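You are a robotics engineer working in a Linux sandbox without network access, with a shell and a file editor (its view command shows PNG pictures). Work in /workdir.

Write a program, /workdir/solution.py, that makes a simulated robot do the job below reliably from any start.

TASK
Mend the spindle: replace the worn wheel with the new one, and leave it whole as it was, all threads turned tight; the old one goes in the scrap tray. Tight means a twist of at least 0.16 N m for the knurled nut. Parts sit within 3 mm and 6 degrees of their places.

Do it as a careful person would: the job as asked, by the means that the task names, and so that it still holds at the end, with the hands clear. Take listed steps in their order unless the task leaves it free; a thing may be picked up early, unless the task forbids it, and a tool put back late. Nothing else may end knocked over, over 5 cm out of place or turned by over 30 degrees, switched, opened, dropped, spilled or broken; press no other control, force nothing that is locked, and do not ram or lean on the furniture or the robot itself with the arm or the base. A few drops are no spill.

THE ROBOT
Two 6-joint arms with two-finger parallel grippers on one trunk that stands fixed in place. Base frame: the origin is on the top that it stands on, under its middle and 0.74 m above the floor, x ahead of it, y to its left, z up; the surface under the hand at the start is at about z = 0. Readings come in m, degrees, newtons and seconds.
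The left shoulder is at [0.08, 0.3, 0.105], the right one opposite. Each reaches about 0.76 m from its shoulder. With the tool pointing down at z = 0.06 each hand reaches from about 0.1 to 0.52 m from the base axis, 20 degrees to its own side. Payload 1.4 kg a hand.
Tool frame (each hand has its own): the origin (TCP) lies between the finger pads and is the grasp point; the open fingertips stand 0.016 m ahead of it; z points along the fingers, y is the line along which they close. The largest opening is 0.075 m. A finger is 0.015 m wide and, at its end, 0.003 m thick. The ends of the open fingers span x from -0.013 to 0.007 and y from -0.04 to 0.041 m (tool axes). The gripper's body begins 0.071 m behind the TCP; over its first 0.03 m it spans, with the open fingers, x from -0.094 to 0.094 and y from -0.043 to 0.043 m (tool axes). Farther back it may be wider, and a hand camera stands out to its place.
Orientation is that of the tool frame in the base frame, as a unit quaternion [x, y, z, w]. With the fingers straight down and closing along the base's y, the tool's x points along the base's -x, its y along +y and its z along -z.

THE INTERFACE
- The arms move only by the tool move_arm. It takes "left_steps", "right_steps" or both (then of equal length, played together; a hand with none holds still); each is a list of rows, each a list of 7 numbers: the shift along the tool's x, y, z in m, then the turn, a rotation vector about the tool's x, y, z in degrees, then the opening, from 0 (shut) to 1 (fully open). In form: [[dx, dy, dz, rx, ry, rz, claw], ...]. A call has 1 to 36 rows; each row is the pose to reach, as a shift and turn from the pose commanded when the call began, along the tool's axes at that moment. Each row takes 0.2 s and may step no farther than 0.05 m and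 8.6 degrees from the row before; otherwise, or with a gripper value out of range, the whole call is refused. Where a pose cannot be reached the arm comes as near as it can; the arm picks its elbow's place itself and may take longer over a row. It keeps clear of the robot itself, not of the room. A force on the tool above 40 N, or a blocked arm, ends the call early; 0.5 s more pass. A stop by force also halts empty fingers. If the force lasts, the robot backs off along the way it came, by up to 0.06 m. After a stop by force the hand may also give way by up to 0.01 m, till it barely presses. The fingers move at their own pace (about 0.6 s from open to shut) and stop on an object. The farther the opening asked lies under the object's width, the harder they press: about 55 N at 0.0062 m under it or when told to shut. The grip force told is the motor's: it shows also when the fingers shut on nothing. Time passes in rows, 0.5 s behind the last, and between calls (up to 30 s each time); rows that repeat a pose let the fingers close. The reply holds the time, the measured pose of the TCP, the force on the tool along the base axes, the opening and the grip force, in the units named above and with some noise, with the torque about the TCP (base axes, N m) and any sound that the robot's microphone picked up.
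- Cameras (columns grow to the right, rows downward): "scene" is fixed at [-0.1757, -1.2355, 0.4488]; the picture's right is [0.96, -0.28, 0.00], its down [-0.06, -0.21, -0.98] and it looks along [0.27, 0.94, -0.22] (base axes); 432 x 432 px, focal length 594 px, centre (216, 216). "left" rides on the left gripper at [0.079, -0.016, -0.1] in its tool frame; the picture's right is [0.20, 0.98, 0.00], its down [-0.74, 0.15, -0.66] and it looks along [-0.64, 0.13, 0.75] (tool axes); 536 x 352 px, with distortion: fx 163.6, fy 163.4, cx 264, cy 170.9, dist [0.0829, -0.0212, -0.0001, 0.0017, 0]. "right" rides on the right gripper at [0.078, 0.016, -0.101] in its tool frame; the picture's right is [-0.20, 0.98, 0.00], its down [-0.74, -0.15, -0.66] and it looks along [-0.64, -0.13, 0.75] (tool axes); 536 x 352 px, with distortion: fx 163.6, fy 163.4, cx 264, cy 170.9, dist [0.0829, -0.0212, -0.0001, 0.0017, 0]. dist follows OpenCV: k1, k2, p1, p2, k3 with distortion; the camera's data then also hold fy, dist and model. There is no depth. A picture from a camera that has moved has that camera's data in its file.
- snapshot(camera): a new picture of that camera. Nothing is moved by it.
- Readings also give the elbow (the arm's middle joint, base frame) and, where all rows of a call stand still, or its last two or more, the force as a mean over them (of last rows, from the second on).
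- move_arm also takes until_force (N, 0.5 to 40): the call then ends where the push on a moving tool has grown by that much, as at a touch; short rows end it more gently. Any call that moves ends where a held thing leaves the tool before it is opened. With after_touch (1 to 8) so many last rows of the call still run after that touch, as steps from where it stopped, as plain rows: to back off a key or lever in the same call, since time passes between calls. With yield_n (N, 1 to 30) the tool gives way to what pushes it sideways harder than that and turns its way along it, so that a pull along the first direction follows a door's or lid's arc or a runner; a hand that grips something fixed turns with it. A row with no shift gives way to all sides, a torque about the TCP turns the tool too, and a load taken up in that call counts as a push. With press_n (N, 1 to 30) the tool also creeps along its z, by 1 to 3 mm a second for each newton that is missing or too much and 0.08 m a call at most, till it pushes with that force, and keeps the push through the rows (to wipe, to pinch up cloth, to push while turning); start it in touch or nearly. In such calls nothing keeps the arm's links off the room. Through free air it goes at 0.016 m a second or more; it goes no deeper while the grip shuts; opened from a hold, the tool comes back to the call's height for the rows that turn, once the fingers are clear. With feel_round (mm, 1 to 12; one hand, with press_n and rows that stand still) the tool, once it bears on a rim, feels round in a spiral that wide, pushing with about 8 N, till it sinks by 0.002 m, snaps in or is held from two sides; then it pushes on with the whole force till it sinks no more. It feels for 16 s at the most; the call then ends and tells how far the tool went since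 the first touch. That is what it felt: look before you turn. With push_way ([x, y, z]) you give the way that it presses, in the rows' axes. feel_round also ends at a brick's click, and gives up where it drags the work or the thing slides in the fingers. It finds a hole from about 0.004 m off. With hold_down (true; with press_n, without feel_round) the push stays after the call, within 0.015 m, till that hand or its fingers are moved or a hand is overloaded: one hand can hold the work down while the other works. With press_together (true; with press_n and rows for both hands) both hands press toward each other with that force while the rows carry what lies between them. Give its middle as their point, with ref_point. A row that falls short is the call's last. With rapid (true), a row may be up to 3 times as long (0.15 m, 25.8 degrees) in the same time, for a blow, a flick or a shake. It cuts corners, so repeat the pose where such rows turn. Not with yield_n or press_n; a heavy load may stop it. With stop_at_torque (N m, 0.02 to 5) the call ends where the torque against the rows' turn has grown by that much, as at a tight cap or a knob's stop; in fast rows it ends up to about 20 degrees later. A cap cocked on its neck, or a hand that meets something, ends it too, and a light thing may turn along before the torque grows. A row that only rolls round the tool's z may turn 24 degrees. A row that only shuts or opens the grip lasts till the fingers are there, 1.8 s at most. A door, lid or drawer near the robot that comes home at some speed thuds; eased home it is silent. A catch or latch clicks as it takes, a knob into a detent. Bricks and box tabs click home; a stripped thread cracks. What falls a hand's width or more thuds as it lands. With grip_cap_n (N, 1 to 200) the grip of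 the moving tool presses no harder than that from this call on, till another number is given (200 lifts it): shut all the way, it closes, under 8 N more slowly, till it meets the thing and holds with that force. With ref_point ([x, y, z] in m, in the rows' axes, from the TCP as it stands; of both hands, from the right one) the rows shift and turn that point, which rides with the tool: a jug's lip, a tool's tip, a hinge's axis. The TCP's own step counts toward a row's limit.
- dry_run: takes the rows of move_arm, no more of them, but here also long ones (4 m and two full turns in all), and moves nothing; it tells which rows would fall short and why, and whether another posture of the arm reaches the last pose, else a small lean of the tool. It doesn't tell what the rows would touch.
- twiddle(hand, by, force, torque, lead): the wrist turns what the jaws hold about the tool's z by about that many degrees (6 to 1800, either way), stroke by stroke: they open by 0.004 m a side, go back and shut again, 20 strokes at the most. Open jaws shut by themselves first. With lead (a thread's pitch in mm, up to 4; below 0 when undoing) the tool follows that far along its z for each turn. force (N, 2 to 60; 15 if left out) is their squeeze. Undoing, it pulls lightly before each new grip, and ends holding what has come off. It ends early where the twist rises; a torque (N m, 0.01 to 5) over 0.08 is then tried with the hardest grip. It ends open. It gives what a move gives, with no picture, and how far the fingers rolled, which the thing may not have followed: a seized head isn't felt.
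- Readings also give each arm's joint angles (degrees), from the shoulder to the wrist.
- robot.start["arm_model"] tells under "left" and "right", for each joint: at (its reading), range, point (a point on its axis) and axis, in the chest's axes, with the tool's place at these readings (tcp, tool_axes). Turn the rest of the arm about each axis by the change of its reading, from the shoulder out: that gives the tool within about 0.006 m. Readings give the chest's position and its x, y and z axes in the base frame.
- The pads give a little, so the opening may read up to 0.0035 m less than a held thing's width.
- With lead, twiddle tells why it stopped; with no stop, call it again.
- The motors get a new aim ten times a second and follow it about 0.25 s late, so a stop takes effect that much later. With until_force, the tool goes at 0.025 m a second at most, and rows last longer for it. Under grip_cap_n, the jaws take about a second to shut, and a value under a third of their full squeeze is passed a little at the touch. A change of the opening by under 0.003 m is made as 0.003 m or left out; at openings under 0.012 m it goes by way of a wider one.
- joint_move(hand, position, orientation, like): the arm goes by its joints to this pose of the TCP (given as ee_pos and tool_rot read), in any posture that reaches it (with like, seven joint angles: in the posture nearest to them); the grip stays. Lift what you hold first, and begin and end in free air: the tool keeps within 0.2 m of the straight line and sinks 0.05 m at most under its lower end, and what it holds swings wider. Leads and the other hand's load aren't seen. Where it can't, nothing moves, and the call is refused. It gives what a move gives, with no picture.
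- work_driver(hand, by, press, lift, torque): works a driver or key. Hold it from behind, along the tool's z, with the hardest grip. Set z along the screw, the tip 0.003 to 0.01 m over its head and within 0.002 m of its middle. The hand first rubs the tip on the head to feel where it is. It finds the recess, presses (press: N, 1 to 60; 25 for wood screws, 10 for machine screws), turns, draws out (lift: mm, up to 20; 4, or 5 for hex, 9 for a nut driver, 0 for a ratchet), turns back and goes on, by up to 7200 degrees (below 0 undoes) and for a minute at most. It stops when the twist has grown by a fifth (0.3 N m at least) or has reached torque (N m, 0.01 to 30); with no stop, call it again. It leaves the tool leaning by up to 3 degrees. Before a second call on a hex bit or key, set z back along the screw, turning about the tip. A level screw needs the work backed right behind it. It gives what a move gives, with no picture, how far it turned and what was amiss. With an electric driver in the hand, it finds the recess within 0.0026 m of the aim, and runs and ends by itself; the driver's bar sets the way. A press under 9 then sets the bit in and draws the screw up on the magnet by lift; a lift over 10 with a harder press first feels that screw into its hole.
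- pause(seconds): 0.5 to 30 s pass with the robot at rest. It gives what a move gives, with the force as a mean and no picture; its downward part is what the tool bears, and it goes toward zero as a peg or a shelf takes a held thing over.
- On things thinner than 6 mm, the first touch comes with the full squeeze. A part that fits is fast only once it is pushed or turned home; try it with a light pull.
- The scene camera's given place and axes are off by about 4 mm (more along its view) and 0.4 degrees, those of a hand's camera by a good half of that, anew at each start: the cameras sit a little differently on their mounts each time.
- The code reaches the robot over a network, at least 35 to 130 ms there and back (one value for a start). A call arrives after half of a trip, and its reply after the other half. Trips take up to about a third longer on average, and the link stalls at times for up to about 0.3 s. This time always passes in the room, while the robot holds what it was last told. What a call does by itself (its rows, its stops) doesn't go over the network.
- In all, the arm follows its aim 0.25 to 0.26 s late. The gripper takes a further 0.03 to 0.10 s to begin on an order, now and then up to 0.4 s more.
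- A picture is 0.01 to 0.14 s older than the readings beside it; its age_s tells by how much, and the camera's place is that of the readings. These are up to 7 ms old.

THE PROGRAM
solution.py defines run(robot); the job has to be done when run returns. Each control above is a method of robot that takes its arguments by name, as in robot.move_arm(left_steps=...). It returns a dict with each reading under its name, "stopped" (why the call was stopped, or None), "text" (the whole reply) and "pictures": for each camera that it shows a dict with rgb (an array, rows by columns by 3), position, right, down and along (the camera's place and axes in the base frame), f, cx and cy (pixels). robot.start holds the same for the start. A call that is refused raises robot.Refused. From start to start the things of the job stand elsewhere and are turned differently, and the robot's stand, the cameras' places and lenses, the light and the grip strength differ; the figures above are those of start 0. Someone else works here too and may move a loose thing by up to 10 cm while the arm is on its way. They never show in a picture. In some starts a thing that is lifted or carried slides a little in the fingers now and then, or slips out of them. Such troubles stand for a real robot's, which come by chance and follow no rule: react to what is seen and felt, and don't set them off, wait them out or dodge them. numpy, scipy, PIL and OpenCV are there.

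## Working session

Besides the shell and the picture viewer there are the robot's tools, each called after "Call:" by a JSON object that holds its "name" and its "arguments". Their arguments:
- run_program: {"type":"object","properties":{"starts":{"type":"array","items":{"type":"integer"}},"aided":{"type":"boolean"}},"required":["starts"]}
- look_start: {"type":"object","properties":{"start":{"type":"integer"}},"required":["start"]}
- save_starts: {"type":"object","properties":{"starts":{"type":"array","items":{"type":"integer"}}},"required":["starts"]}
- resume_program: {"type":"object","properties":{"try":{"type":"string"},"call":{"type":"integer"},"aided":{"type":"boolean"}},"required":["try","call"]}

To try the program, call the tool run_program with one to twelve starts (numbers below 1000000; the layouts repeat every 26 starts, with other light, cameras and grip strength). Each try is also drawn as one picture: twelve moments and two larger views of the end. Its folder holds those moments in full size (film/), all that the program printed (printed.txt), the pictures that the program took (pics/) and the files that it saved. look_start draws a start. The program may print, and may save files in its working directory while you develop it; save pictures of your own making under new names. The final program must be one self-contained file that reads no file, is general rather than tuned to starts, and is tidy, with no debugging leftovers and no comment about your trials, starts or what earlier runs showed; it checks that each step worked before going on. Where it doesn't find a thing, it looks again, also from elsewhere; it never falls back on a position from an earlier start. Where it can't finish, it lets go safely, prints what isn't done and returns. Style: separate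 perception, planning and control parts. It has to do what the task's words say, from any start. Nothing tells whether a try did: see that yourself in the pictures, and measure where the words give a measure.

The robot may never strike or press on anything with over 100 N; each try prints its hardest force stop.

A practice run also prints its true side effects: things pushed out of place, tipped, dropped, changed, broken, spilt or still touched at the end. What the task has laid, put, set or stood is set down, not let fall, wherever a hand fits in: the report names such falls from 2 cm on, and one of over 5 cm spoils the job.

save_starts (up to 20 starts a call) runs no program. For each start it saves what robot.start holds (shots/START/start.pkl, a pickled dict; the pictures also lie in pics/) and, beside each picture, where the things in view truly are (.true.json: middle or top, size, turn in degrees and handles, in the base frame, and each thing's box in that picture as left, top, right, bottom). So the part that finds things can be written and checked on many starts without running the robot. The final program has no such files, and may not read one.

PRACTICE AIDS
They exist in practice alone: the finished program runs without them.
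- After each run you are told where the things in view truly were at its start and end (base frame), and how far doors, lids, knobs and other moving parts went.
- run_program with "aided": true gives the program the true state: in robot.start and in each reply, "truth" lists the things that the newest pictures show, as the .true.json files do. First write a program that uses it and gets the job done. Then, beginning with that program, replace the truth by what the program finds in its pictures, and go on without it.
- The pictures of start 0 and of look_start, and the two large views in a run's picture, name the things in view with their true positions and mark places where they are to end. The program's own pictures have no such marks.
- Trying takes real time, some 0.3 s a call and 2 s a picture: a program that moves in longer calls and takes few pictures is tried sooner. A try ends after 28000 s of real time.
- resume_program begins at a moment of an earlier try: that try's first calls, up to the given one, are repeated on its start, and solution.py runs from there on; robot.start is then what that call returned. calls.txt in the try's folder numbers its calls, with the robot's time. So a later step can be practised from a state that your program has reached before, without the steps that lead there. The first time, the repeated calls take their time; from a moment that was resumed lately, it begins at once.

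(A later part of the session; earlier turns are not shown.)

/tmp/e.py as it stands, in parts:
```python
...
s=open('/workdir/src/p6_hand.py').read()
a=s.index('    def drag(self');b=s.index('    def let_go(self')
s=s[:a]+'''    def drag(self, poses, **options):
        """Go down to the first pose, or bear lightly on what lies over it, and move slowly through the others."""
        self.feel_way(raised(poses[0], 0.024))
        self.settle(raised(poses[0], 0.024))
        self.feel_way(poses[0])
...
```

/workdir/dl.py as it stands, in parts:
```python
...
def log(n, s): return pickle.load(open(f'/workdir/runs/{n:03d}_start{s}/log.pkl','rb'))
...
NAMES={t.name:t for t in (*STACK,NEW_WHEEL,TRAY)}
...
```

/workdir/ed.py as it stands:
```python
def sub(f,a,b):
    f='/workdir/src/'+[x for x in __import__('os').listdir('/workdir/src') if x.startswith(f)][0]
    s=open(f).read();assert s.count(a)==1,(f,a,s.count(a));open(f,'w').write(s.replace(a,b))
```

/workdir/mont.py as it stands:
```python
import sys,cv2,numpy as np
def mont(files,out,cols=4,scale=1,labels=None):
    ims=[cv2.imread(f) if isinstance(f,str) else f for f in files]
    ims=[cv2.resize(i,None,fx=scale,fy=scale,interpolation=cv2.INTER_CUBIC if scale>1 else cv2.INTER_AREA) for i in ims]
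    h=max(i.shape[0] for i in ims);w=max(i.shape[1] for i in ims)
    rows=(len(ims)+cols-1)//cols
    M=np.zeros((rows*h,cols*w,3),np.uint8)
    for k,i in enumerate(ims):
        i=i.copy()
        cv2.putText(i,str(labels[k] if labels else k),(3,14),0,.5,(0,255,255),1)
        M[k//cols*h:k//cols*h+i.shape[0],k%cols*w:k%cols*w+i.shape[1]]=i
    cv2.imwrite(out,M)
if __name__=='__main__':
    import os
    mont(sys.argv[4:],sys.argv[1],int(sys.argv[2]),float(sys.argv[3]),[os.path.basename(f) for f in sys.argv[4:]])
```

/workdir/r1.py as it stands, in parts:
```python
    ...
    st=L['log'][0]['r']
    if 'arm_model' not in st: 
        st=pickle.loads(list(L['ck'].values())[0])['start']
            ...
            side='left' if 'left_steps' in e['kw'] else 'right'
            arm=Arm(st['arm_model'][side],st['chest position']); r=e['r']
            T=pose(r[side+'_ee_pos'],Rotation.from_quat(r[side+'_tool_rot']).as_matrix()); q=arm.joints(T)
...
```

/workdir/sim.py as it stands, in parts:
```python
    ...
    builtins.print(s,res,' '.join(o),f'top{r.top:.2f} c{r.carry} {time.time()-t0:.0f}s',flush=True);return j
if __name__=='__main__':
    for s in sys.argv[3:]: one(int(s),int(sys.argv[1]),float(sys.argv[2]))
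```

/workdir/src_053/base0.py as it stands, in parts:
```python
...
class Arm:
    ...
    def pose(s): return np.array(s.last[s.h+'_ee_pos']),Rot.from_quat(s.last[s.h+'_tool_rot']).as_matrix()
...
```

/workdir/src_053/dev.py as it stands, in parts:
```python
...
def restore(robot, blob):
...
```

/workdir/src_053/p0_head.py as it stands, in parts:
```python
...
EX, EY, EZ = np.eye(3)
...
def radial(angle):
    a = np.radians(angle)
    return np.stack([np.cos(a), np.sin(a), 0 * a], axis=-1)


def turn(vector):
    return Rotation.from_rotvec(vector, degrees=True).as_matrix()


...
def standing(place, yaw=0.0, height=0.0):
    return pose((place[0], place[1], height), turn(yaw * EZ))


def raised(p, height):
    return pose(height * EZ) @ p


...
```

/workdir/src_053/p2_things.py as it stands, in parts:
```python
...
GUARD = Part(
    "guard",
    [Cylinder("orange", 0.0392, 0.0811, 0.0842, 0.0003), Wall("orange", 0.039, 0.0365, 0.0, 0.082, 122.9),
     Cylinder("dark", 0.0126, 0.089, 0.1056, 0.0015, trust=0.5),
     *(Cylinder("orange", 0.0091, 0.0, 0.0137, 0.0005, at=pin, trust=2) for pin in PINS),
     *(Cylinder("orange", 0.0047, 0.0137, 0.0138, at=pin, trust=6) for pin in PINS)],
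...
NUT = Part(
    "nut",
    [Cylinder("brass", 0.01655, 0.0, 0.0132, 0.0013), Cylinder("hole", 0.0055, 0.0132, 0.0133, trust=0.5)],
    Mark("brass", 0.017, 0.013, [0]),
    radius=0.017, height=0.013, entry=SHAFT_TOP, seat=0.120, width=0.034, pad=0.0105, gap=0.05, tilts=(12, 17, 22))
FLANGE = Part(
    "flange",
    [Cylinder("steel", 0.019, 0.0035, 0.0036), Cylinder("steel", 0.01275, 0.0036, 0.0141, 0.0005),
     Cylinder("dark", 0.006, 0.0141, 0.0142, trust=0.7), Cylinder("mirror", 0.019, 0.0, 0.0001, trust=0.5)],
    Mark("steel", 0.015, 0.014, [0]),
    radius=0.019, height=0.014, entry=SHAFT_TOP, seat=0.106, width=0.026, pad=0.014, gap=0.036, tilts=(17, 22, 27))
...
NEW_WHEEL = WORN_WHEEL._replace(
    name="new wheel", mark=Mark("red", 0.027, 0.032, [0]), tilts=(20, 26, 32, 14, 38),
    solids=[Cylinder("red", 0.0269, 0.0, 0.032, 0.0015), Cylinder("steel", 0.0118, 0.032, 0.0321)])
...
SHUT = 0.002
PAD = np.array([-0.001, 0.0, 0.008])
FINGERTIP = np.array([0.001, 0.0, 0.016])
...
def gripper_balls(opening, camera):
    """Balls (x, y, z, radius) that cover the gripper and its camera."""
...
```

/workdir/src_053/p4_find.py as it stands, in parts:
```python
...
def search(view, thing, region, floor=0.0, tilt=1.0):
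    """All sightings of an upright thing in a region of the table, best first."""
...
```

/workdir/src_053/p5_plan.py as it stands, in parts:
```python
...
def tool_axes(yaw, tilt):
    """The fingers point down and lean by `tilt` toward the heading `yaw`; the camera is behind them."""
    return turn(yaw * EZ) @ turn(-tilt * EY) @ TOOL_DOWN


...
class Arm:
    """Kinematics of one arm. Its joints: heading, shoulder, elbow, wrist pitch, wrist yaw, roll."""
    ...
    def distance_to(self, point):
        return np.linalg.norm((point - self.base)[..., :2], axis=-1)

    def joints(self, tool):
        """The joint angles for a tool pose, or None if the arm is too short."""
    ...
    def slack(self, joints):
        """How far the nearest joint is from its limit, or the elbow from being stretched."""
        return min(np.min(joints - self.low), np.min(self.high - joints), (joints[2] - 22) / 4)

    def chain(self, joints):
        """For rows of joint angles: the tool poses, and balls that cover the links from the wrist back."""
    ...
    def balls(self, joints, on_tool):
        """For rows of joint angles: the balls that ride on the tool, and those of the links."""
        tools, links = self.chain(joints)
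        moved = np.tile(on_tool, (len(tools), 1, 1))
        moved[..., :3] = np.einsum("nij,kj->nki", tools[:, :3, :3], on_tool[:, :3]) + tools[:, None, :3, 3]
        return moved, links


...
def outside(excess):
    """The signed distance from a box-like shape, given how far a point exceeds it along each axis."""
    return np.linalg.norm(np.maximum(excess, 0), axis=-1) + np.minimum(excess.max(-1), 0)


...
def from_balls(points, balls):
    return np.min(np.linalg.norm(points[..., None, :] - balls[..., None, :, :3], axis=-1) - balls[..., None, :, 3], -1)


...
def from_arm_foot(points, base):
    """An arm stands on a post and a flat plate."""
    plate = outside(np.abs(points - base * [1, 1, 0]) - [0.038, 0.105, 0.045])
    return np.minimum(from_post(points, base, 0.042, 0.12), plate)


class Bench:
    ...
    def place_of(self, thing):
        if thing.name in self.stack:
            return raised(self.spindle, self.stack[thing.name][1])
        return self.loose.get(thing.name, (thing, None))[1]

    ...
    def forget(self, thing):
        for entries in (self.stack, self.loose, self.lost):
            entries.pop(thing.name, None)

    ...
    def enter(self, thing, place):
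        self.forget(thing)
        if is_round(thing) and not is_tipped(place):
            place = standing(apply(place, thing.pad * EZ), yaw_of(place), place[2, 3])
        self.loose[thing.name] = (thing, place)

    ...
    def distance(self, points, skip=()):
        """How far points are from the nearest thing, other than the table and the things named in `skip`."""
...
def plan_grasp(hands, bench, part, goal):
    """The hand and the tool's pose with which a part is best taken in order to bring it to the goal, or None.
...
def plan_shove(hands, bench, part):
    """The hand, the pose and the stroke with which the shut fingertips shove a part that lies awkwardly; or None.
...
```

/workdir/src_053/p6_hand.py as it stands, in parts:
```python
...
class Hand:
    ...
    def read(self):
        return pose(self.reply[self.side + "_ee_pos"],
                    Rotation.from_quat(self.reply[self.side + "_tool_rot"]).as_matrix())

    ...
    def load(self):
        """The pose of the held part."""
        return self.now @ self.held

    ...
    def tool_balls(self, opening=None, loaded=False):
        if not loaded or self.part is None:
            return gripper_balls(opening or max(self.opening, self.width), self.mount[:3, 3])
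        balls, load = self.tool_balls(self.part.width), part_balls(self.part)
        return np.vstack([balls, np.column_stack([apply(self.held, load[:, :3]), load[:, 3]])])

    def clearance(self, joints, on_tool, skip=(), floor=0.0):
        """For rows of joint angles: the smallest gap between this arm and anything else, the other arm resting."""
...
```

```bash
cd /workdir && cat > r2.py <<'EOF'
from dl import *
import re, collections
out,H=pickle.load(open('runs/057_start184/dry.pkl','rb'))
st=log(57,184)['log'][0]['r']
arms={s:Arm(st['arm_model'][s],st['chest position']) for s in H}
print(collections.Counter(re.sub(r'[\d.]+','#',t[-1].split('(')[-1].split(';')[0]) for t in out))
D=[]
for side,op,tilt,dy,z,Q,t in out:
    m=re.search(r'\(row (\d+): the arm would meet',t)
    k=int(m[1])-1 if m else None
    D.append((side,op,tilt,dy,z,Q,k))
print(collections.Counter(min(d[-1],3) if d[-1] is not None else None for d in D))
if __name__=='__main__':
  R=collections.defaultdict(list)
  for side,op,tilt,dy,z,Q,k in D:
    if k is None or k<2: continue
    arm=arms[side];q=(Q[k]+Q[k-1])/2
    tool,links=arm.balls(q,gripper_balls(op,H[side][1][:3,3]));tool=tool[0];links=links[0]
    d=np.linalg.norm(tool[:,None,:3]-links[None,5:,:3],axis=2)-tool[:,None,3]-0.042-0.012
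    i,j=np.unravel_index(d.argmin(),d.shape)
    ft=from_arm_foot(tool[:,:3],arm.base)-tool[:,3]
    if ft.min()<d.min(): R[op,'foot',int(ft.argmin())].append(ft.min())
    else: R[op,int(j+5),int(i if i>17 else i//2*2)].append(d.min())
  for k in sorted(R,key=str): print(k,len(R[k]),(np.percentile(R[k],[0,50,100])*1e3).round(1))
EOF
OMP_NUM_THREADS=1 python3 r2.py
```

```text
Counter({"row #: the arm would meet the robot's body": 613, 'every row is in reach': 107})
Counter({3: 610, None: 107, 0: 2, 2: 1})
(0.003, 'foot', 0) 1 [0.5 0.5 0.5]
(0.003, 'foot', 1) 7 [-7.2 -4.   3. ]
(0.003, 'foot', 10) 7 [-9.6  3.1  8.2]
(0.003, 'foot', 16) 1 [10. 10. 10.]
(0.003, 'foot', 2) 1 [3.5 3.5 3.5]
(0.003, 'foot', 23) 12 [-10.   -1.    7.6]
(0.003, 'foot', 3) 1 [-3.2 -3.2 -3.2]
(0.003, 'foot', 4) 5 [-5.9 -0.3  5.1]
(0.003, 'foot', 6) 3 [-6.6 -1.6  0.6]
(0.003, 'foot', 7) 3 [-4.3 -0.6  1.4]
(0.003, 'foot', 8) 2 [-3.3 15.7 34.7]
(0.003, 10, 23) 8 [-25.6 -17.7  -6.8]
(0.003, 11, 23) 54 [-27.3 -15.8   0.9]
(0.003, 12, 10) 13 [-13.8  -9.5  -3.9]
(0.003, 12, 12) 45 [-4.8  1.7  9.9]
(0.003, 12, 14) 3 [-5.3 -3.9 -3.5]
(0.003, 12, 16) 2 [-0.9  1.8  4.5]
(0.003, 12, 20) 42 [-9.1 -2.7  8.3]
(0.003, 12, 23) 50 [-20.6 -10.6  -0.7]
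(0.003, 12, 24) 6 [-14.3 -10.8  -4.6]
(0.003, 12, 25) 1 [2.4 2.4 2.4]
(0.003, 12, 6) 6 [-15.7 -10.4  -3.5]
(0.003, 12, 8) 29 [-15.   -8.6   8.8]
(0.036, 'foot', 11) 6 [-12.7  -1.6  13.6]
(0.036, 'foot', 15) 1 [-11.2 -11.2 -11.2]
(0.036, 'foot', 17) 5 [-15.3   5.7   9.5]
(0.036, 'foot', 23) 2 [-3.6 -1.   1.6]
(0.036, 'foot', 3) 1 [2. 2. 2.]
(0.036, 'foot', 5) 1 [2.4 2.4 2.4]
(0.036, 'foot', 6) 1 [5. 5. 5.]
(0.036, 'foot', 7) 2 [-9.2 -5.7 -2.2]
(0.036, 'foot', 8) 1 [6.4 6.4 6.4]
(0.036, 10, 23) 5 [-16.4 -13.9   8.5]
(0.036, 11, 23) 22 [-26.  -12.6  -1. ]
(0.036, 12, 0) 1 [-3. -3. -3.]
(0.036, 12, 10) 7 [-14.4 -12.9  -9.4]
(0.036, 12, 12) 32 [-10.6  -6.4   8.8]
(0.036, 12, 14) 10 [-9.8 -8.   1.4]
(0.036, 12, 16) 5 [-8.8 -7.8  3.6]
(0.036, 12, 20) 2 [-8.4 -5.1 -1.7]
(0.036, 12, 23) 22 [-20.6 -11.4  -1.2]
(0.036, 12, 24) 2 [-13.4 -13.  -12.6]
(0.036, 12, 25) 1 [-18.4 -18.4 -18.4]
(0.036, 12, 6) 6 [-11.5  -9.1  -3.9]
(0.036, 12, 8) 15 [-16.7 -10.1  -3.4]
(0.075, 'foot', 1) 1 [-3.7 -3.7 -3.7]
(0.075, 'foot', 16) 3 [-10.9  -2.3   6.1]
(0.075, 'foot', 17) 2 [-10.4  -2.1   6.2]
(0.075, 'foot', 23) 5 [-14.6  -0.3   2.6]
(0.075, 11, 23) 25 [-22.3 -15.6  -8. ]
(0.075, 12, 0) 4 [-6.6 -4.9 -3.2]
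(0.075, 12, 10) 8 [-13.9 -10.8  -9.4]
(0.075, 12, 12) 54 [-12.2  -8.4  -4.1]
(0.075, 12, 14) 9 [-11.3  -9.4   4.7]
(0.075, 12, 16) 6 [-11.3 -10.    5. ]
(0.075, 12, 23) 14 [-18.5 -13.3  -2.6]
(0.075, 12, 24) 1 [-3.7 -3.7 -3.7]
(0.075, 12, 6) 8 [-11.4  -8.9  -7.5]
(0.075, 12, 8) 19 [-16.4 -11.6  -3.4]
```

```bash
cd /workdir && cat > r3.py <<'EOF'
from r2 import *
S=[]
for side,op,tilt,dy,z,Q,k in D:
    if k is None: S.append((side,op,Q[-1],0))
    elif k>=2: S.append((side,op,(Q[k]+Q[k-1])/2,1))
hit=np.array([s[3] for s in S],bool);OP=np.array([s[1] for s in S]);QQ=np.array([s[2] for s in S])
T=np.array([arms[s[0]].tool(s[2]) for s in S]);BASE=np.array([arms[s[0]].base for s in S])
B0=np.array([gripper_balls(s[1],H[s[0]][1][:3,3]) for s in S])
AZ=turn(np.outer(QQ[:,0],EZ));UP=AZ@turn(np.outer(QQ[:,1],EY));SH=BASE+0.02*radial(QQ[:,0])
def world(B): return np.einsum('nij,nkj->nki',T[:,:3,:3],B[...,:3])+T[:,None,:3,3]
def gaps(p,parts=False):
    B=B0.copy()
    rail=np.array([[[p['rx'],s*(p['ry']-p['rk']*op/2),p['rz'],p['rr']] for s in (-1,1)]+[[p['rx2'],s*(p['ry']-p['rk']*op/2),p['rz'],p['rr']] for s in (-1,1)] for op in (0.003,0.036,0.075)])[np.searchsorted([.01,.05],OP)]
    B=np.concatenate([B,rail],1);B[:,23,3]=p['cam']
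    W=world(B);L=np.einsum('nji,nkj->nki',UP,W-SH[:,None])
    drum=outside(np.stack([np.hypot(L[...,0],L[...,2])-p['dr'],abs(L[...,1])-p['dw']],-1))
    upper=outside(np.abs(L-[0,0,0.132])-[p['ux'],p['uy'],0.132])
    X=W-BASE[:,None]*[1,1,0]
    post=outside(np.stack([np.hypot(X[...,0],X[...,1])-p['pr'],X[...,2]-p['ph']],-1))
    plate=outside(np.abs(X)-[p['lx'],p['ly'],p['lz']])
    G=np.stack([drum,upper,post,plate],-1)-B[...,3:]-p['m']
    return G if parts else G.min((1,2))
P0=dict(rx=-0.02,rx2=-0.068,ry=0.035,rk=0,rz=-0.08,rr=0.012,cam=0.024,dr=0.035,dw=0.035,ux=0.025,uy=0.03,pr=0.035,ph=0.1,lx=0.036,ly=0.1,lz=0.03,m=0.008)
def fit(names,P0):
    def res(x):
        g=gaps(dict(P0,**dict(zip(names,x))));return np.r_[np.where(hit,g,np.minimum(g,0)),0.03*(x-x0)*[0.02 if n=='rk' else 1 for n in names]]/0.002
    x0=np.array([P0[n] for n in names],float);r=least_squares(res,x0,loss='soft_l1',x_scale=0.01,diff_step=None)
    p=dict(P0,**dict(zip(names,r.x)));g=gaps(p)
    print({k:round(float(v),4) for k,v in p.items()});print((np.percentile(g[hit],[0,2,10,50,90,98,100])*1e3).round(1),(np.percentile(g[~hit],[0,5,20])*1e3).round(1))
    return p
if __name__=='__main__':
    p=fit([n for n in P0 if n not in('cam','rk')],P0);p=fit(list(P0),p)
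    G=gaps(p,True);R=collections.defaultdict(list)
    for n in np.flatnonzero(hit):
        i,j=np.unravel_index(G[n].argmin(),G[n].shape);R[('drum','upper','post','plate')[j],int(i if 17<i<26 else i//2*2)].append(G[n].min())
    for k in sorted(R): print(k,len(R[k]),(np.percentile(R[k],[0,50,100])*1e3).round(1))
    g=gaps(p)
    for n in np.argsort(-g*hit)[:8]: print(S[n][:2],S[n][2].round(),round(g[n],4),np.unravel_index(G[n].argmin(),G[n].shape),(T[n][:3,3]-BASE[n]*[1,1,0]).round(3))
EOF
OMP_NUM_THREADS=1 python3 r3.py
```

```text
Counter({"row #: the arm would meet the robot's body": 613, 'every row is in reach': 107})
Counter({3: 610, None: 107, 0: 2, 2: 1})
{'rx': -0.0137, 'rx2': -0.0776, 'ry': 0.0203, 'rk': 0.0, 'rz': -0.0791, 'rr': 0.0242, 'cam': 0.024, 'dr': 0.0217, 'dw': 0.0024, 'ux': 0.0085, 'uy': 0.0034, 'pr': 0.0177, 'ph': 0.1318, 'lx': 0.0141, 'ly': 0.0809, 'lz': 0.046, 'm': 0.0238}
[-18.6  -7.8  -4.3   0.2   4.6   7.3  38. ] [-22.3  -3.9  -0.3]
{'rx': -0.0127, 'rx2': -0.0775, 'ry': 0.0201, 'rk': -0.1641, 'rz': -0.078, 'rr': 0.0235, 'cam': 0.0233, 'dr': 0.0207, 'dw': 0.0019, 'ux': 0.0088, 'uy': 0.0031, 'pr': 0.0173, 'ph': 0.1316, 'lx': 0.0134, 'ly': 0.0802, 'lz': 0.0453, 'm': 0.0249}
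[-18.   -7.8  -4.2   0.2   4.6   7.2  38.2] [-21.9  -3.9  -0.4]
('drum', 0) 5 [3.3 5.3 7. ]
('drum', 6) 19 [-3.  -0.6  5. ]
('drum', 8) 43 [-7.9 -1.2  5. ]
('drum', 10) 23 [-5.5 -3.2  1.9]
('drum', 12) 52 [-2.   1.6  5.3]
('drum', 14) 13 [-2.3  0.3  3.1]
('drum', 16) 8 [-2.  -0.1  1.2]
('drum', 20) 7 [-0.2  1.7  3.4]
('drum', 23) 76 [-5.8  0.7  8.6]
('drum', 24) 2 [-1.4  3.8  8.9]
('drum', 25) 2 [-9.2 -5.4 -1.6]
('drum', 26) 129 [-6.9 -0.1  6.8]
('drum', 28) 20 [-4.3  0.2  4.4]
('plate', 0) 21 [-14.9  -0.3   7.4]
('plate', 2) 6 [-1.4  0.9  5. ]
('plate', 4) 6 [-1.1  0.3  2.3]
('plate', 6) 5 [-5.3 -2.8  4.7]
('plate', 8) 23 [-4.9 -0.5  7.9]
('plate', 10) 17 [-7.1  0.3  4. ]
('plate', 14) 3 [-2.5 -1.2  3.3]
('plate', 16) 15 [-11.2   3.1   8.7]
('plate', 23) 28 [-18.   -2.    6.8]
('plate', 26) 5 [-3.5  1.8 38.2]
('plate', 28) 10 [-7.8  1.1  3.2]
('post', 0) 4 [-7.8 -6.1 -3.9]
('post', 8) 2 [1.5 2.1 2.8]
('post', 12) 1 [6. 6. 6.]
('post', 23) 24 [-4.4  1.  10.3]
('upper', 23) 42 [-4.6  1.2  7.2]
('left', 0.003) [-91.   7. 137.  60.  26.  45.] 0.0382 (np.int64(26), np.int64(3)) [ 0.099 -0.134  0.028]
('left', 0.003) [-11. -36. 152.  54.   5. -28.] 0.0103 (np.int64(23), np.int64(2)) [ 0.11  -0.027  0.02 ]
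('right', 0.003) [-26. -45. 154.  52. -12.  31.] 0.0089 (np.int64(24), np.int64(0)) [ 0.11  -0.067  0.029]
('left', 0.075) [  43.  -27.  153.   52.  -11. -100.] 0.0087 (np.int64(17), np.int64(3)) [0.159 0.047 0.015]
('left', 0.003) [  5. -41. 159.  29.   7. -11.] 0.0086 (np.int64(23), np.int64(0)) [0.182 0.029 0.016]
('right', 0.075) [ 21. -34. 153.  32.  -6.  11.] 0.0081 (np.int64(23), np.int64(0)) [0.184 0.062 0.027]
('right', 0.036) [ 30. -44. 156.  26.   0.  -0.] 0.008 (np.int64(23), np.int64(0)) [0.185 0.107 0.05 ]
('right', 0.036) [ 64. -30. 152.  62. -28.  97.] 0.0079 (np.int64(8), np.int64(3)) [0.088 0.09  0.015]
```

```bash
cd /workdir && cat > r4.py <<'EOF'
from r3 import *
import r3
def seg(X,a,b):
    d=b-a;t=np.clip(((X-a)*d).sum(-1)/(d*d).sum(-1),0,1);return np.linalg.norm(X-a-t[...,None]*d,axis=-1)
def gaps(p,parts=False):
    B=B0.copy()
    B[:,18]=B[:,19]=B[:,20]
    rail=np.tile([[x,s*p['ry'],p['rz'],p['rr']] for x in (p['rx'],p['rx2']) for s in (-1,1)],(len(B),1,1))
    B=np.concatenate([B,rail],1)
    W=world(B);F=BASE[:,None]*[1,1,0];S_=SH[:,None]
    drum=np.linalg.norm(W-S_,axis=-1)-p['dr']
    upper=seg(W,S_,S_+0.264*UP[:,None,:,2])-p['ur']
    post=seg(W,F,BASE[:,None])-p['pr']
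    plate=seg(W,F+[0,-p['ly'],p['lz']],F+[0,p['ly'],p['lz']])-p['lr']
    G=np.stack([drum,upper,post,plate],-1)-B[...,3:]
    return G if parts else G.min((1,2))
r3.gaps=gaps
P0=dict(rx=-0.013,rx2=-0.075,ry=0.02,rz=-0.08,rr=0.023,dr=0.047,ur=0.033,pr=0.042,ly=0.065,lz=0.025,lr=0.04)
p=fit(list(P0),P0)
G=gaps(p,True);R=collections.defaultdict(list)
for n in np.flatnonzero(hit):
    i,j=np.unravel_index(G[n].argmin(),G[n].shape);R[('drum','upper','post','plate')[j],int(i if 17<i<26 else i//2*2)].append(G[n].min())
for k in sorted(R): print(k,len(R[k]),(np.percentile(R[k],[0,50,100])*1e3).round(1))
EOF
OMP_NUM_THREADS=1 python3 r4.py; cat simall.sh; sed -n 1,200p sim.py | cut -c1-220
```

```text
Counter({"row #: the arm would meet the robot's body": 613, 'every row is in reach': 107})
Counter({3: 610, None: 107, 0: 2, 2: 1})
{'rx': -0.0107, 'rx2': -0.0785, 'ry': 0.0259, 'rz': -0.0784, 'rr': 0.0196, 'dr': 0.0439, 'ur': 0.0333, 'pr': 0.0352, 'ly': 0.0715, 'lz': 0.0377, 'lr': 0.0402}
[-19.8  -9.1  -4.9   0.2   4.5   6.8  38. ] [-26.6  -5.7  -0.5]
('drum', 0) 5 [3.5 5.6 7.1]
('drum', 6) 23 [-5.6  0.5  6.6]
('drum', 8) 48 [-6.6 -1.4  6.7]
('drum', 10) 22 [-4.3 -1.6  0.7]
('drum', 12) 58 [-2.1  2.1  6. ]
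('drum', 14) 14 [-1.2  1.3  4.3]
('drum', 16) 7 [-1.2  0.3  2.6]
('drum', 18) 4 [0.9 3.6 5.1]
('drum', 23) 105 [-10.5  -0.7   8.8]
('drum', 24) 3 [-4.3 -4.  -3.3]
('drum', 25) 1 [-8.4 -8.4 -8.4]
('drum', 26) 118 [-5.8 -0.1  4.5]
('drum', 28) 20 [-2.3  1.1  5.5]
('plate', 0) 14 [-5.9  4.4  6.8]
('plate', 2) 4 [2.  3.  4.2]
('plate', 4) 5 [-4.8  0.9  2.2]
('plate', 6) 13 [-5.1 -1.2  3.7]
('plate', 8) 18 [-2.6 -0.6  7.4]
('plate', 10) 17 [-5.7  2.1  4.5]
('plate', 14) 3 [-6.  -0.4  2.8]
('plate', 16) 16 [-11.7   2.2   8.7]
('plate', 23) 30 [-19.8  -4.    7.8]
('plate', 26) 4 [-3.   0.7 38. ]
('plate', 28) 10 [-6.6  0.5  3.8]
('post', 0) 1 [-0. -0. -0.]
('upper', 23) 48 [-6.9  1.2  7.1]
export OMP_NUM_THREADS=1; timeout 560 python3 sim.py $1 $2 $(seq 0 14) > o1 2>&1 & timeout 560 python3 sim.py $1 $2 $(seq 15 25) > o2 2>&1; wait; cat o1 o2 | cut -c1-330
"""planner-only rehearsal of the whole Job: sim.py SEED STARTS..."""
from t9 import *
import traceback
def checkpoint(j): pass
class R2(FR):
    class Refused(Exception): pass
    def move_arm(s,**k):
        r=FR.move_arm(s,**k)
        for h in s.job.hands:
            if h.side+'_steps' in k:
                if h.opening==0: r[h.side+'_width']=s.w
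                if h.part: s.top=max(s.top,h.load[2,3]);s.carry+=len(k[h.side+'_steps'])
        return r
class L2(Lookout):
    def survey(s):
        b=s.bench;T=s.T;g=s.g;sh=pose([*(g.normal(size=2)*[.008,.004]+[.004,0]),0])
        tp=lambda n,d=90:sh@standing(T[n]['centre'],T[n]['yaw']+d)
        b.spindle=tp('wheel guard');b.leaflets=[tp('leaflet')@pose([-.0965+g.normal()*.005,0,0])];b.loose={'tray':(TRAY,tp('scrap tray',0)),'new wheel':(NEW_WHEEL,tp('new wheel'))}
        b.bare=(b.distance(TABLE+.002*EZ)>.012)&(TABLE[...,0]>.1)&(TABLE[...,0]<.56)&(abs(TABLE[...,1]-b.spindle[1,3])<.48)
        loc=apply(inverse(b.leaflets[0]),TABLE);b.bare&=~((loc[...,0]>0)&(abs(loc[...,1])<.24))
        for h in s.hands:
            h.arm.base=h.arm.base+sh[:3,3]+g.normal(size=3)*[.007,.007,.002];h.offset=h.usual_offset=g.normal(size=6)*[.7,.7,1,1.7,1.5,1.5]
            h.move(pose(h.now[:3,3]*[1,1,0]+[-.02,0,.22],tool_axes(h.joints[0],25)))
        for h in s.hands: h.rest()
        s.true={}
        for t in (TRAY,NEW_WHEEL): b.bare|=around(b.place_of(t)[:3,3],1.6*t.mark.radius)
    def look(s,h): pass
    def seek(s,t): s.bench.lost.pop(t.name,None)
    def miss(s,t,v): s.bench.enter(t,pose(.05*unit(s.way))@s.bench.place_of(t));s.o.append('<shove>')
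    def look_at_spindle(s,h,without=None): pass
    def height_on_spindle(s,h,p): return p.seat
    def look_at(s,h,t):
        b=s.bench;p=b.place_of(t)
        if h.now[2,3]>p[2,3]+getattr(t,'pad',0)+.03 and s.g.random()<s.pm and t.name not in s.true and t is not WORN_WHEEL:
            for _ in range(30):
                q=standing(p[:3,3]+radial(s.g.uniform(0,360))*s.g.uniform(.04,.1),yaw_of(p)+s.g.uniform(-20,20))
                if b.distance(q[:3,3]+.01*EZ,[t.name])>getattr(t,'radius',.08)+.015:
                    b.enter(t,q);s.true[t.name]=1;s.o.append(f'mv({t.name[:2]} {q[0,3]:.2f},{q[1,3]:.2f})');break
        return b.place_of(t)
def one(s,seed,pm):
    r=R2(start(s));r.top=r.carry=0;j=r.job=Job(r);l=j.lookout=L2(r,j.hands,j.bench);l.T=truth(s);l.g=np.random.default_rng([s,seed]);l.pm=pm;o=l.o=[];t0=time.time()
    def grip(h,part,force=200): r.w=part.width;h.set_opening(0.);o.append(part.name[:2]+h.side[0].upper()+f"{h.clearance([h.joints],h.tool_balls(part.gap),[part.name],-.03)[0]*1e3:.0f}")
    Hand.drag=lambda h,p:setattr(l,'way',(p[1]-p[0])[:3,3])
    Hand.grip=grip;Hand.touch_down=lambda h,t:h.move(t)
    def uns(): lo,hi,_=j.stroke_ends();o.append(f'n{hi-lo:.0f}');j.swing(hi,.13);grip(j.hand,NUT)
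    def scr(): lo,hi,_=j.stroke_ends();o.append(f'n{hi-lo:.0f}');j.hand.let_go(NUT);j.swing(hi,.12)
    j.unscrew,j.screw_down=uns,scr
    j.line_up=lambda f:None;j.slide_down=lambda f:j.hand.move(f(j.hand.part.seat))
    globals_=Job.mend.__globals__;globals_['print']=lambda x:o.append('<'+x[14:]+'>');globals_['checkpoint']=lambda j:None;globals_['covered_table']=lambda v,r:r&False
    try: j.mend();j.withdraw();res='ok'
    except Trouble as e: res='FAIL '+str(e)
    except Exception: res=' '.join(traceback.format_exc().split())[-200:]
    o=[x for i,x in enumerate(o) if not i or x!=o[i-1]]
    builtins.print(s,res,' '.join(o),f'top{r.top:.2f} c{r.carry} {time.time()-t0:.0f}s',flush=True);return j
if __name__=='__main__':
    for s in sys.argv[3:]: one(int(s),int(sys.argv[1]),float(sys.argv[2]))
```

```bash
cd /workdir && cat > r5.py <<'EOF'
"""coverage near an arm's foot: r5.py PART"""
from dl import *
import base64,zlib,types
exec(open('src/dev.py').read().split('_STD =')[0])
def note(*a): pass
ck=log(56,198)['ck'];blob=base64.b64encode(zlib.compress(ck[2]))
j=restore(types.SimpleNamespace(),blob);b=j.bench
part=NAMES[sys.argv[1]]
if part is not NEW_WHEEL: b.forget(NEW_WHEEL)
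if len(sys.argv)>2: b.forget(GUARD)
h=j.hands[1];t0=time.time()
for x in (0.055,0.065,0.075,0.085,0.095,0.11,0.125,0.14):
    if x<0.036+part.radius: continue
    row=''
    for y in np.arange(-0.12,0.121,0.04):
        b.enter(part,standing(h.arm.base[:2]+[x,y]))
        if b.distance(b.place_of(part)[:3,3]+.01*EZ,[part.name])<part.radius-0.003: row+='  ';continue
        g=plan_grasp(j.hands,b,part,'spindle')
        if g: row+=g[0].side[0].upper()+' ';continue
        s=plan_shove(j.hands,b,part)
        row+=('d' if abs(np.linalg.norm(s[2])-.06)<1e-6 else 'p')+' ' if s else '. '
    print(x,row,round(time.time()-t0),flush=True)
EOF
export OMP_NUM_THREADS=1; (timeout 500 python3 r5.py "new wheel" > o1 2>&1 &) ; sleep 5
python3 - <<'EOF'
from ed import sub
sub('p2', '''    return np.array(balls)


def half_height''', '''    balls += [(x, y, -0.078, 0.02) for x in (-0.011, -0.078) for y in (-0.026, 0.026)]
    return np.array(balls)


def half_height''')
sub('p5', '''        return moved, links
''', '''        return moved, links

    def gap_to_itself(self, readings, on_tool):
        """For rows of joint readings: how far the tool is from the bounds that the robot keeps round this arm."""
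        tool, links = self.balls(readings, on_tool)
        shoulder = links[:, -1:] + (0, 0, 0, 0.008)
        foot = np.array([(*self.base[:2] + (0, y), 0.038, 0.048) for y in np.linspace(-0.07, 0.07, 5)])
        gaps = [from_balls(tool[..., :3], balls) for balls in (links[:, 5:], shoulder, foot)]
        return (np.min(gaps, axis=0) - tool[..., 3]).min(1)
''')
sub('p6', '''        own = 4 * (from_balls(tool[..., :3], links[:, 5:]) - tool[..., 3] - 0.012)
        return np.minimum((gaps - balls[..., 3]).min(1), own.min(1))
''', '''        return np.minimum((gaps - balls[..., 3]).min(1), 4 * self.told.gap_to_itself(joints - self.offset, on_tool))
''')
EOF
timeout 500 python3 r5.py "new wheel" > o2 2>&1; sleep 20; echo OLD; cat o1; echo NEW; cat o2
```

```text
OLD
0.065 R p .   . R R  19
0.075 R p . . L R R  42
0.085 R R R . L L R  57
0.095 R R p p R L R  79
0.11 R R R R R R R  93
0.125   R R R R R R  97
0.14   R R R R L    101
NEW
0.065 R . .   . R L  23
0.075 R p . . L R L  51
0.085 R p . . L L R  77
0.095 R p p . L L R  108
0.11 R p p R R L R  135
0.125   R R R L L L  145
0.14   R R R R L    149
```

```bash
cd /workdir && cat > r6.py <<'EOF'
from dl import *
import base64,zlib,types
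exec(open('src/dev.py').read().split('_STD =')[0])
def note(*a): pass
ck=log(56,198)['ck'];blob=base64.b64encode(zlib.compress(ck[2]))
j=restore(types.SimpleNamespace(),blob);b=j.bench;h=j.hands[1];a=h.told
print(a.low,a.high,FINGERTIP,PAD,[(p.name,p.radius,p.height,p.pad,p.gap,p.tilts) for p in (NEW_WHEEL,NUT,FLANGE)])
for name,op,pt,z in (('tip',SHUT,FINGERTIP,0.025),('grasp',NEW_WHEEL.gap,PAD,NEW_WHEEL.pad)):
  B=h.tool_balls(op);print(name)
  for bear in (0,-25):
    print(' bearing',bear,' dy',list(range(-150,151,30)))
    for tilt in (-40,-32,-15,0,18,38):
      row=[]
      for dy in range(-150,151,30):
        best=None
        for r in np.arange(0.2,0.04,-0.005):
            A=tool_axes(bear+dy,tilt);T=pose((a.base+r*radial(bear))*[1,1,0]+z*EZ-A@pt,A);q=a.joints(T)
            if q is not None and a.slack(q)>2.5 and a.gap_to_itself(q,B)[0]>-0.001: best=r
        row.append('  -' if best is None else '%3.0f'%(best*1e3))
      print('  tilt %3d'%tilt,' '.join(row))
g=np.random.default_rng(0);Q=g.uniform(a.low+2.5,a.high-2.5,(3000000,6));Q[:,0]=g.uniform(-80,80,len(Q));Q[:,1]=g.uniform(-60,40,len(Q));Q[:,2]=g.uniform(110,a.high[2]-2.5,len(Q))
T=np.concatenate([a.chain(q)[0] for q in np.array_split(Q,30)]);tip=T[:,:3,:3]@FINGERTIP+T[:,:3,3]
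r=a.distance_to(tip);k=(abs(tip[:,2]-.025)<.005)&(r<.1)&(abs(tip[:,1]-a.base[1])<.03)
Q,T,r=Q[k],T[k],r[k];ok=a.gap_to_itself(Q,h.tool_balls(SHUT))>-.001
for i in np.flatnonzero(ok)[np.argsort(r[ok])][:8]: print(round(r[i],3),Q[i].round(),T[i][:3,2].round(2))
EOF
OMP_NUM_THREADS=1 python3 r6.py; grep -h -A6 "SHOVE\|DRAW" runs/0[2-5]*/notes.txt | grep "SHOVE\|DRAW\|find\|look at" | cut -c1-200 | head -40
```

```text
[-148.  -88.    2.  -88.  -88. -118.] [148. 118. 175.  88.  88. 118.] [0.001 0.    0.016] [-0.001  0.     0.008] [('new wheel', 0.027, 0.032, 0.017, 0.07, (20, 26, 32, 14, 38)), ('nut', 0.017, 0.013, 0.0105, 0.05, (12, 17, 22)), ('flange', 0.019, 0.014, 0.014, 0.036, (17, 22, 27))]
tip
 bearing 0  dy [-150, -120, -90, -60, -30, 0, 30, 60, 90, 120, 150]
  tilt -40 195 150  80  65  75  90  95  95  90 150 195
  tilt -32 185 145  95  65  80  95 105 100  95 145 185
  tilt -15   - 125 110  85 100 130 125  95 110 125   -
  tilt   0   - 130 115 105 120 160 155 105 115 130   -
  tilt  18   -   - 115 120 140 200 180 120 115   -   -
  tilt  38   -   -   - 130 170   - 185 135   -   -   -
 bearing -25  dy [-150, -120, -90, -60, -30, 0, 30, 60, 90, 120, 150]
  tilt -40   - 175 105  75  75  90  95  95  90 130 195
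  tilt -32 200 170 105  70  80  95 105 100  95 130 185
  tilt -15   - 140 110  85 100 130 125  95 110 125   -
  tilt   0   - 130 115 105 120 160 155 105 115 130   -
  tilt  18   -   - 115 120 140 200 180 120 115   -   -
  tilt  38   -   -   - 130 145   -   - 160   -   -   -
grasp
 bearing 0  dy [-150, -120, -90, -60, -30, 0, 30, 60, 90, 120, 150]
  tilt -40 200 160 110  85  80  90 100 100 110 160 200
  tilt -32 185 160 110  85  90 105 110 100 110 160 185
  tilt -15   - 150 125 100 105 135 135 105 125 150   -
  tilt   0   - 155 130 120 130 170 160 120 130 155   -
  tilt  18   -   - 130 135 140 200 180 135 130   -   -
  tilt  38   -   - 195 140 175 195 185 140 195   -   -
 bearing -25  dy [-150, -120, -90, -60, -30, 0, 30, 60, 90, 120, 150]
  tilt -40   - 190 140 115  90  90 100 100 100 130 200
  tilt -32   - 190 140 115  95 105 110 100 110 135 185
  tilt -15   - 175 135 115 105 135 135 105 125 150   -
  tilt   0   - 155 130 120 130 170 160 120 130 155   -
  tilt  18   -   - 130 135 140 200 180 135 130   -   -
  tilt  38   -   - 195 140 145 195   - 165 195   -   -
0.048 [-16.  28. 131.  81.  12. -52.] [-0.75  0.44 -0.49]
0.049 [ -5.  25. 132.  77.  -5.  18.] [-0.81 -0.01 -0.58]
0.05 [ 21.  11. 137.  81.  10. -78.] [-0.76 -0.11 -0.64]
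0.05 [ 11.   1. 140.  79.  13. -78.] [-0.66  0.1  -0.75]
0.051 [-10.  18. 136.  81.  -6.  76.] [-0.82  0.05 -0.57]
0.051 [  5.  30. 130.  82. -11.  65.] [-0.85 -0.27 -0.45]
0.052 [-36.   9. 137.  75.  -0.  24.] [-0.54  0.38 -0.75]
0.052 [  8.  -1. 141.  73. -14.  36.] [-0.49 -0.32 -0.81]
[149 641s] DRAW left [444.  247.9  31.2] z[14.6 -2.6] yaw 170.0 [ 0.0399 -0.0023 -0.    ]
[157 654s]   find flange [('[447.  248.1   2.1] z[0. 0.] yaw -0.0', 0.74, 73, 'UD')] T[0.449, 0.25] foot 0.0 yaw 125 tilt 180
[159 657s]   look at flange [449.8 247.7   1.5] z[0. 0.] yaw -0.0 [(0.85, 70), (0.31, 34)] T[0.449, 0.25] foot 0.0 yaw 125 tilt 180
[161 660s]   look at flange [451.4 246.3   1.1] z[0. 0.] yaw -0.0 [(0.83, 64), (0.37, 31)] T[0.449, 0.25] foot 0.0 yaw 125 tilt 180
[195 386s] DRAW left [235.2  90.   70.6] z[0. 0.] yaw 130.0 [-0.0276  0.029   0.    ]
[202 402s]   find worn wheel [('[226.3 104.5  28.2] z[ 39.1 -41.9] yaw 8.8', 0.97, 93, ''), ('[241.8  88.    2.8] z[0. 0.] yaw -0.0', 0.59, 60, '')] T[0.231, 0.093] foot -0.005 yaw 43 tilt 90
[204 411s] DRAW left [237.7  93.5  70.7] z[0. 0.] yaw 130.0 [ 0.0273 -0.0292 -0.    ]
[210 426s]   find worn wheel [('[225.5 106.3  28.3] z[ 39.4 -41.5] yaw -39.3', 0.91, 77, '')] T[0.232, 0.093] foot -0.005 yaw 43 tilt 90
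[212 435s]   look at worn wheel [241.5  89.4   1.8] z[0. 0.] yaw -39.3 [(0.46, 45)] T[0.232, 0.093] foot -0.005 yaw 43 tilt 90
[212 435s]   find worn wheel [('[226.4 105.1  28.2] z[ 39.3 -41.7] yaw -126.2', 0.97, 87, '')] T[0.232, 0.093] foot -0.005 yaw 43 tilt 90
[212 435s] DRAW left [238.   92.7  70.7] z[0. 0.] yaw 130.0 [ 0.0275 -0.029  -0.    ]
[218 450s]   find worn wheel [('[225.6 106.5  28.3] z[ 38.5 -42.4] yaw -32.3', 0.92, 79, '')] T[0.232, 0.093] foot -0.005 yaw 43 tilt 90
[220 458s]   look at worn wheel [240.8  88.7   1.4] z[0. 0.] yaw -32.3 [(0.47, 47)] T[0.232, 0.093] foot -0.005 yaw 43 tilt 90
[220 458s]   find worn wheel [('[226.  104.4  28.3] z[ 39.2 -41.8] yaw -77.4', 0.97, 87, '')] T[0.232, 0.093] foot -0.005 yaw 43 tilt 90
[220 458s] DRAW left [237.6  92.   70.7] z[0. 0.] yaw 130.0 [ 0.0269 -0.0296 -0.    ]
[227 475s]   find worn wheel [('[225.2 105.2  28.2] z[ 38.9 -42.1] yaw -67.2', 0.92, 79, '')] T[0.231, 0.092] foot -0.004 yaw 43 tilt 90
[229 483s]   look at worn wheel [239.7  90.5   2.6] z[0. 0.] yaw -67.2 [(0.4, 43)] T[0.231, 0.092] foot -0.004 yaw 43 tilt 90
[229 483s]   find worn wheel [('[226.1 104.1  28.1] z[ 39. -42.] yaw -31.1', 0.97, 88, '')] T[0.231, 0.092] foot -0.004 yaw 43 tilt 90
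[229 483s] DRAW left [237.6  91.6  70.5] z[0. 0.] yaw 130.0 [ 0.0271 -0.0294 -0.    ]
[235 498s]   find worn wheel [('[226.4 106.   28.1] z[ 38.8 -42.1] yaw -38.6', 0.92, 79, '')] T[0.232, 0.092] foot -0.005 yaw 43 tilt 90
[237 507s]   look at worn wheel [241.4  88.6   2. ] z[0. 0.] yaw -38.6 [(0.42, 44)] T[0.232, 0.092] foot -0.005 yaw 43 tilt 90
[237 507s]   find worn wheel [('[226.6 104.   28.1] z[ 38.9 -42.1] yaw -94.4', 0.96, 84, '')] T[0.232, 0.092] foot -0.005 yaw 43 tilt 90
[237 507s] DRAW left [238.1  91.5  70.7] z[0. 0.] yaw 130.0 [ 0.0271 -0.0294 -0.    ]
[243 523s]   find worn wheel [('[225.7 105.   28.1] z[ 39.  -41.9] yaw -69.3', 0.92, 79, '')] T[0.232, 0.092] foot -0.004 yaw 43 tilt 90
[245 532s]   look at worn wheel [239.9  89.6   3. ] z[0. 0.] yaw -69.3 [(0.37, 40)] T[0.232, 0.092] foot -0.004 yaw 43 tilt 90
[245 532s]   find worn wheel [('[226.5 103.4  28.1] z[ 38.7 -42.2] yaw -93.8', 0.96, 86, '')] T[0.232, 0.092] foot -0.004 yaw 43 tilt 90
[245 532s] DRAW left [237.9  90.9  70.7] z[0. 0.] yaw 130.0 [ 0.0272 -0.0293 -0.    ]
[252 548s]   find worn wheel [('[265.1  62.9   0.9] z[0. 0.] yaw 0.0', 0.91, 103, '')] T[0.26, 0.061] foot 0.0 yaw -37 tilt 0
[6 379s] DRAW left [262.1  63.8  77.3] z[0. 0.] yaw 130.0 [-0.0429  0.0448  0.    ]
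[13 396s]   find worn wheel [('[207.9 124.3   1.8] z[0. 0.] yaw 0.0', 0.95, 140, '')] T[0.203, 0.124] foot 0.0 yaw 122 tilt 180
[15 400s]   look at worn wheel [209.  123.3   3.5] z[0. 0.] yaw 0.0 [(0.93, 99)] T[0.203, 0.124] foot 0.0 yaw 122 tilt 180
[18 403s]   look at worn wheel [209.5 122.3   2.8] z[0. 0.] yaw 0.0 [(0.83, 109)] T[0.203, 0.124] foot 0.0 yaw 122 tilt 180
[200 380s] DRAW right [ 144.  -294.5   48.7] z[-9.5 11.4] yaw 130.0 [0.04 0.   0.  ]
[207 391s]   find new wheel [('[ 140.8 -290.6    1.4] z[0. 0.] yaw -0.0', 1.0, 110, '')] T[0.149, -0.284] foot 0.0 yaw 87 tilt 0
[4 381s] SHOVE right [ 145.5 -298.5   39.5] z[-15.2  26.3] yaw 120.0 [0.052 0.03  0.   ]
[12 394s]   find new wheel [('[ 192.7 -262.6   27. ] z[-52.6 -22.6] yaw -64.6', 1.0, 56, '')] T[0.186, -0.263] foot -0.011 yaw 113 tilt 90
[12 394s]   find new wheel [('[ 192.7 -262.6   27. ] z[-52.6 -22.6] yaw -64.6', 1.0, 56, '')] T[0.186, -0.263] foot -0.011 yaw 113 tilt 90
[14 400s]   look at new wheel [ 176.3 -271.3   -0.6] z[0. 0.] yaw -64.6 [(0.19, 22)] T[0.186, -0.263] foot -0.011 yaw 113 tilt 90
[14 400s]   find new wheel [('[ 191.7 -263.1   27.2] z[-52.7 -22.5] yaw 55.0', 0.97, 66, '')] T[0.186, -0.263] foot -0.011 yaw 113 tilt 90
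[14 400s] SHOVE right [ 146.  -287.7   62.7] z[-11.4   9.5] yaw 140.0 [0.057  0.0245 0.    ]
```

```bash
cd /workdir && export OMP_NUM_THREADS=1; python3 - <<'EOF'
from ed import sub
sub('p5', 'SPARE_TILTS = (8, 0, -10, -20, -30, 35, 42)', 'SPARE_TILTS = (8, 0, -10, -20, -30, 35, 42, -39)')
sub('p5', 'SHOVING_TILTS = (-32, -15, 0, 18, 38)', 'SHOVING_TILTS = (-40, -32, -15, 0, 18, 38)')
EOF
(timeout 550 python3 r5.py "new wheel" > o1 2>&1 &) ; timeout 550 python3 r5.py "new wheel" noguard > o2 2>&1; sleep 15; echo guard; cat o1; echo noguard; cat o2
```

```text
guard
0.065 R . .   . R L  24
0.075 R p . . L R L  51
0.085 R p . . L L R  80
noguard
0.065 R . .   . R L  22
0.075 R R . . L R L  41
0.085 R R . . L L R  60
0.095 R R R R L L R  68
0.11 R R R R R L R  77
0.125 R R R R L L L  85
0.14 R R R R R L    89
```

```bash
cd /workdir && export OMP_NUM_THREADS=1; sleep 20; cat o1; cat > r7.py <<'EOF'
from dl import *
import base64,zlib,types
exec(open('src/dev.py').read().split('_STD =')[0])
def note(*a): pass
ck=log(56,198)['ck'];blob=base64.b64encode(zlib.compress(ck[2]))
j=restore(types.SimpleNamespace(),blob);b=j.bench;h=j.hands[1];a=h.arm
G=b.loose['guard']
def why(T,op,lift):
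    out=[]
    for l in (0,0.02,0.03,lift):
        q=a.joints(raised(T,l))
        if h.slack(q)<=2.5: return 'j%d'%(np.argmin(np.minimum(q-h.offset-a.low,a.high-q+h.offset)))+'abcd'[(0,0.02,0.03,lift).index(l)] if q is not None else ' - '
        out.append(q)
    B=h.tool_balls(op);o=h.told.gap_to_itself(np.array(out)-h.offset,B)
    if o.min()<-.00075: return 's%d'%min(9,-o.min()*1e3//1)+'abcd'[o.argmin()]
    if h.clearance(out,B,['new wheel','guard'],-.03).min()<-.003: return ' B '
    if h.clearance(out,B,['new wheel'],-.03).min()<-.003: return ' G '
    return ' OK'
print(h.offset)
for name,op,pt,z,xy,lift in (('grasp',.07,PAD,.017,(.085,-.02),.04),('tip',SHUT,FINGERTIP,.025,(.073,-.02),.055),('tip',SHUT,FINGERTIP,.025,(.1,-.02),.055),('tip',SHUT,FINGERTIP,.025,(.13,-.02),.055)):
    print(name,xy);print('      ',' '.join('%3d'%y for y in range(-130,121,10)))
    for tilt in (-48,-40,-32,-24,-15):
        print('%5d '%tilt,' '.join(why(pose(np.r_[a.base[:2]+xy,z]-tool_axes(y,tilt)@pt,tool_axes(y,tilt)),op,lift) for y in range(-130,121,10)))
EOF
python3 r7.py
```

```text
0.065 R . .   . R L  24
0.075 R p . . L R L  51
0.085 R p . . L L R  80
0.095 R p p . L L R  112
[-0.3778  1.0026 -1.1475 -2.8796  0.4893  0.9767]
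grasp (0.085, -0.02)
       -130 -120 -110 -100 -90 -80 -70 -60 -50 -40 -30 -20 -10   0  10  20  30  40  50  60  70  80  90 100 110 120
  -48  s9b s9a s9a s9a s9b s9a s9a s8b s6b s2b j3d j3d j3d j3d j3d s9b s9b s9b s9d s9d s9d s9d s9d s9b s9a s9b
  -40  s9a s9c s9a s9d s9a s9d s9d s9b s8b s5b s9b s9b s9b s9b s9b s9c s9c s9c s9d s9d s9d s9d s9c s9c s9a s9d
  -32  s9a s9c s9d s9d s9d s9d s9d s9b s9b s9a s9a s9a s9a s9a s9a s9a s9a s9a s9d s9d s9d s9d s9c s9a s9d s9d
  -24  s9d s9b s9b s9d s9d s9d s9d s9d s9b s9a s9a s9a s9a s9a s9a s9a s9a s9d s9d s9d s9d s9b s9b s9c s9d s9d
  -15  s9c s9b s9b s9d s9d s9d s9d s9d s9a s9a s9a s9a s9a s9a s9a s9a s9a s9d s9d s9d s9d s9b s9b s9c s9c j3d
tip (0.073, -0.02)
       -130 -120 -110 -100 -90 -80 -70 -60 -50 -40 -30 -20 -10   0  10  20  30  40  50  60  70  80  90 100 110 120
  -48  j3d j3d j3d j3d j3d j3d j3d j3d j3d j3c j3c j3c j3c j3c j3c j3d j3d j3d j3d j3d j3d j3d j3d j3d j3d j3d
  -40  j3d j3d j3d j3d j3d j3d j3d j3d j3d j3d j3d j3d j3d j3d j3d j3d j3d j3d j3d j3d j3d j3d j3d j3d j3d j3d
  -32  j3d j3d j3d j3d j3d j3d j3d j3d j3d j3d j3d j3d j3d j3d j3d j3d j3d j3d j3d j3d j3d j3d j3d j3d j3d j3c
  -24  j3d j3d j3d j3d j3d j3d j3d j3d j3d j3d j3d j3d j3d j3d j3d j3d j3d j3d j3d j3d j3d j3d j3d j3d j3c j3b
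  -15  j3d j3d j3d j3d j3d s9a s9c s9d s9a s9a s9a s9a s9a s9a s9a s9a s9a s9a j3d j3d j3d j3d j3d j3d j3c j3b
tip (0.1, -0.02)
       -130 -120 -110 -100 -90 -80 -70 -60 -50 -40 -30 -20 -10   0  10  20  30  40  50  60  70  80  90 100 110 120
  -48  s9a s9a j3d j3d j3d j3d j3d j3d j3c j3c j3b j3b j3b j3b j3b j3c j3c j3d j3d j3d j3d j3d j3d s9a s9a j3d
  -40  j3d s9a s9a j3d j3d j3d j3d j3d j3d j3d j3d j3d j3c j3d j3d j3d j3d j3d j3d j3d j3d j3d s7b s9a j3d j3d
  -32  j3d s9a s9a s2a  OK j3d j3d j3d j3d j3d j3d j3d j3d j3d j3d j3d j3d j3d j3d j3d  OK s3a s9a j3d j3d j3d
  -24  j3d s9a s9a s9a  OK  G   G   G   G   G  j3d j3d j3d j3d s9a s9a s9a s4a  OK  OK s1a s9a s9a j3d j3d j3d
  -15  j3d s9a s9a s9a s8a s1a  G   G   G  s6a s9a s9a s9a s9a s9a s9a s9a s5a  OK s2a s9a s9a s9a j3d j3d j3d
tip (0.13, -0.02)
       -130 -120 -110 -100 -90 -80 -70 -60 -50 -40 -30 -20 -10   0  10  20  30  40  50  60  70  80  90 100 110 120
  -48  s9a s9a  OK  OK j3d j3d j3d j3c j3b j3b j3b j3b j3a j3a j3b j3b j3b j3c j3d j3d j3d  OK  OK  OK s9a s9a
  -40  s9a s9a  OK  OK  G  j3d j3d j3d j3d j3c j3c j3c j3b j3c j3c j3c j3d j3d j3d j3d  OK  OK  OK  OK s9a s9a
  -32  s9a s9a  OK  OK  G   G   G  j3d j3d j3d j3d j3d j3d j3d j3d j3d j3d j3d j3d  B   OK  OK  OK  OK s5a s9a
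  -24  s9a s4a  OK  OK  G   G   G   G   G   G   G  j3d j3d j3d  B   B   B   B   B   OK  OK  OK  OK  OK s2c s9c
  -15  s8b s1a  OK  OK  G   G   G   G   G   G   G   B  s5a s7a s6a s2a  B   OK  OK  OK  OK  OK  OK  OK s5b s9b
```

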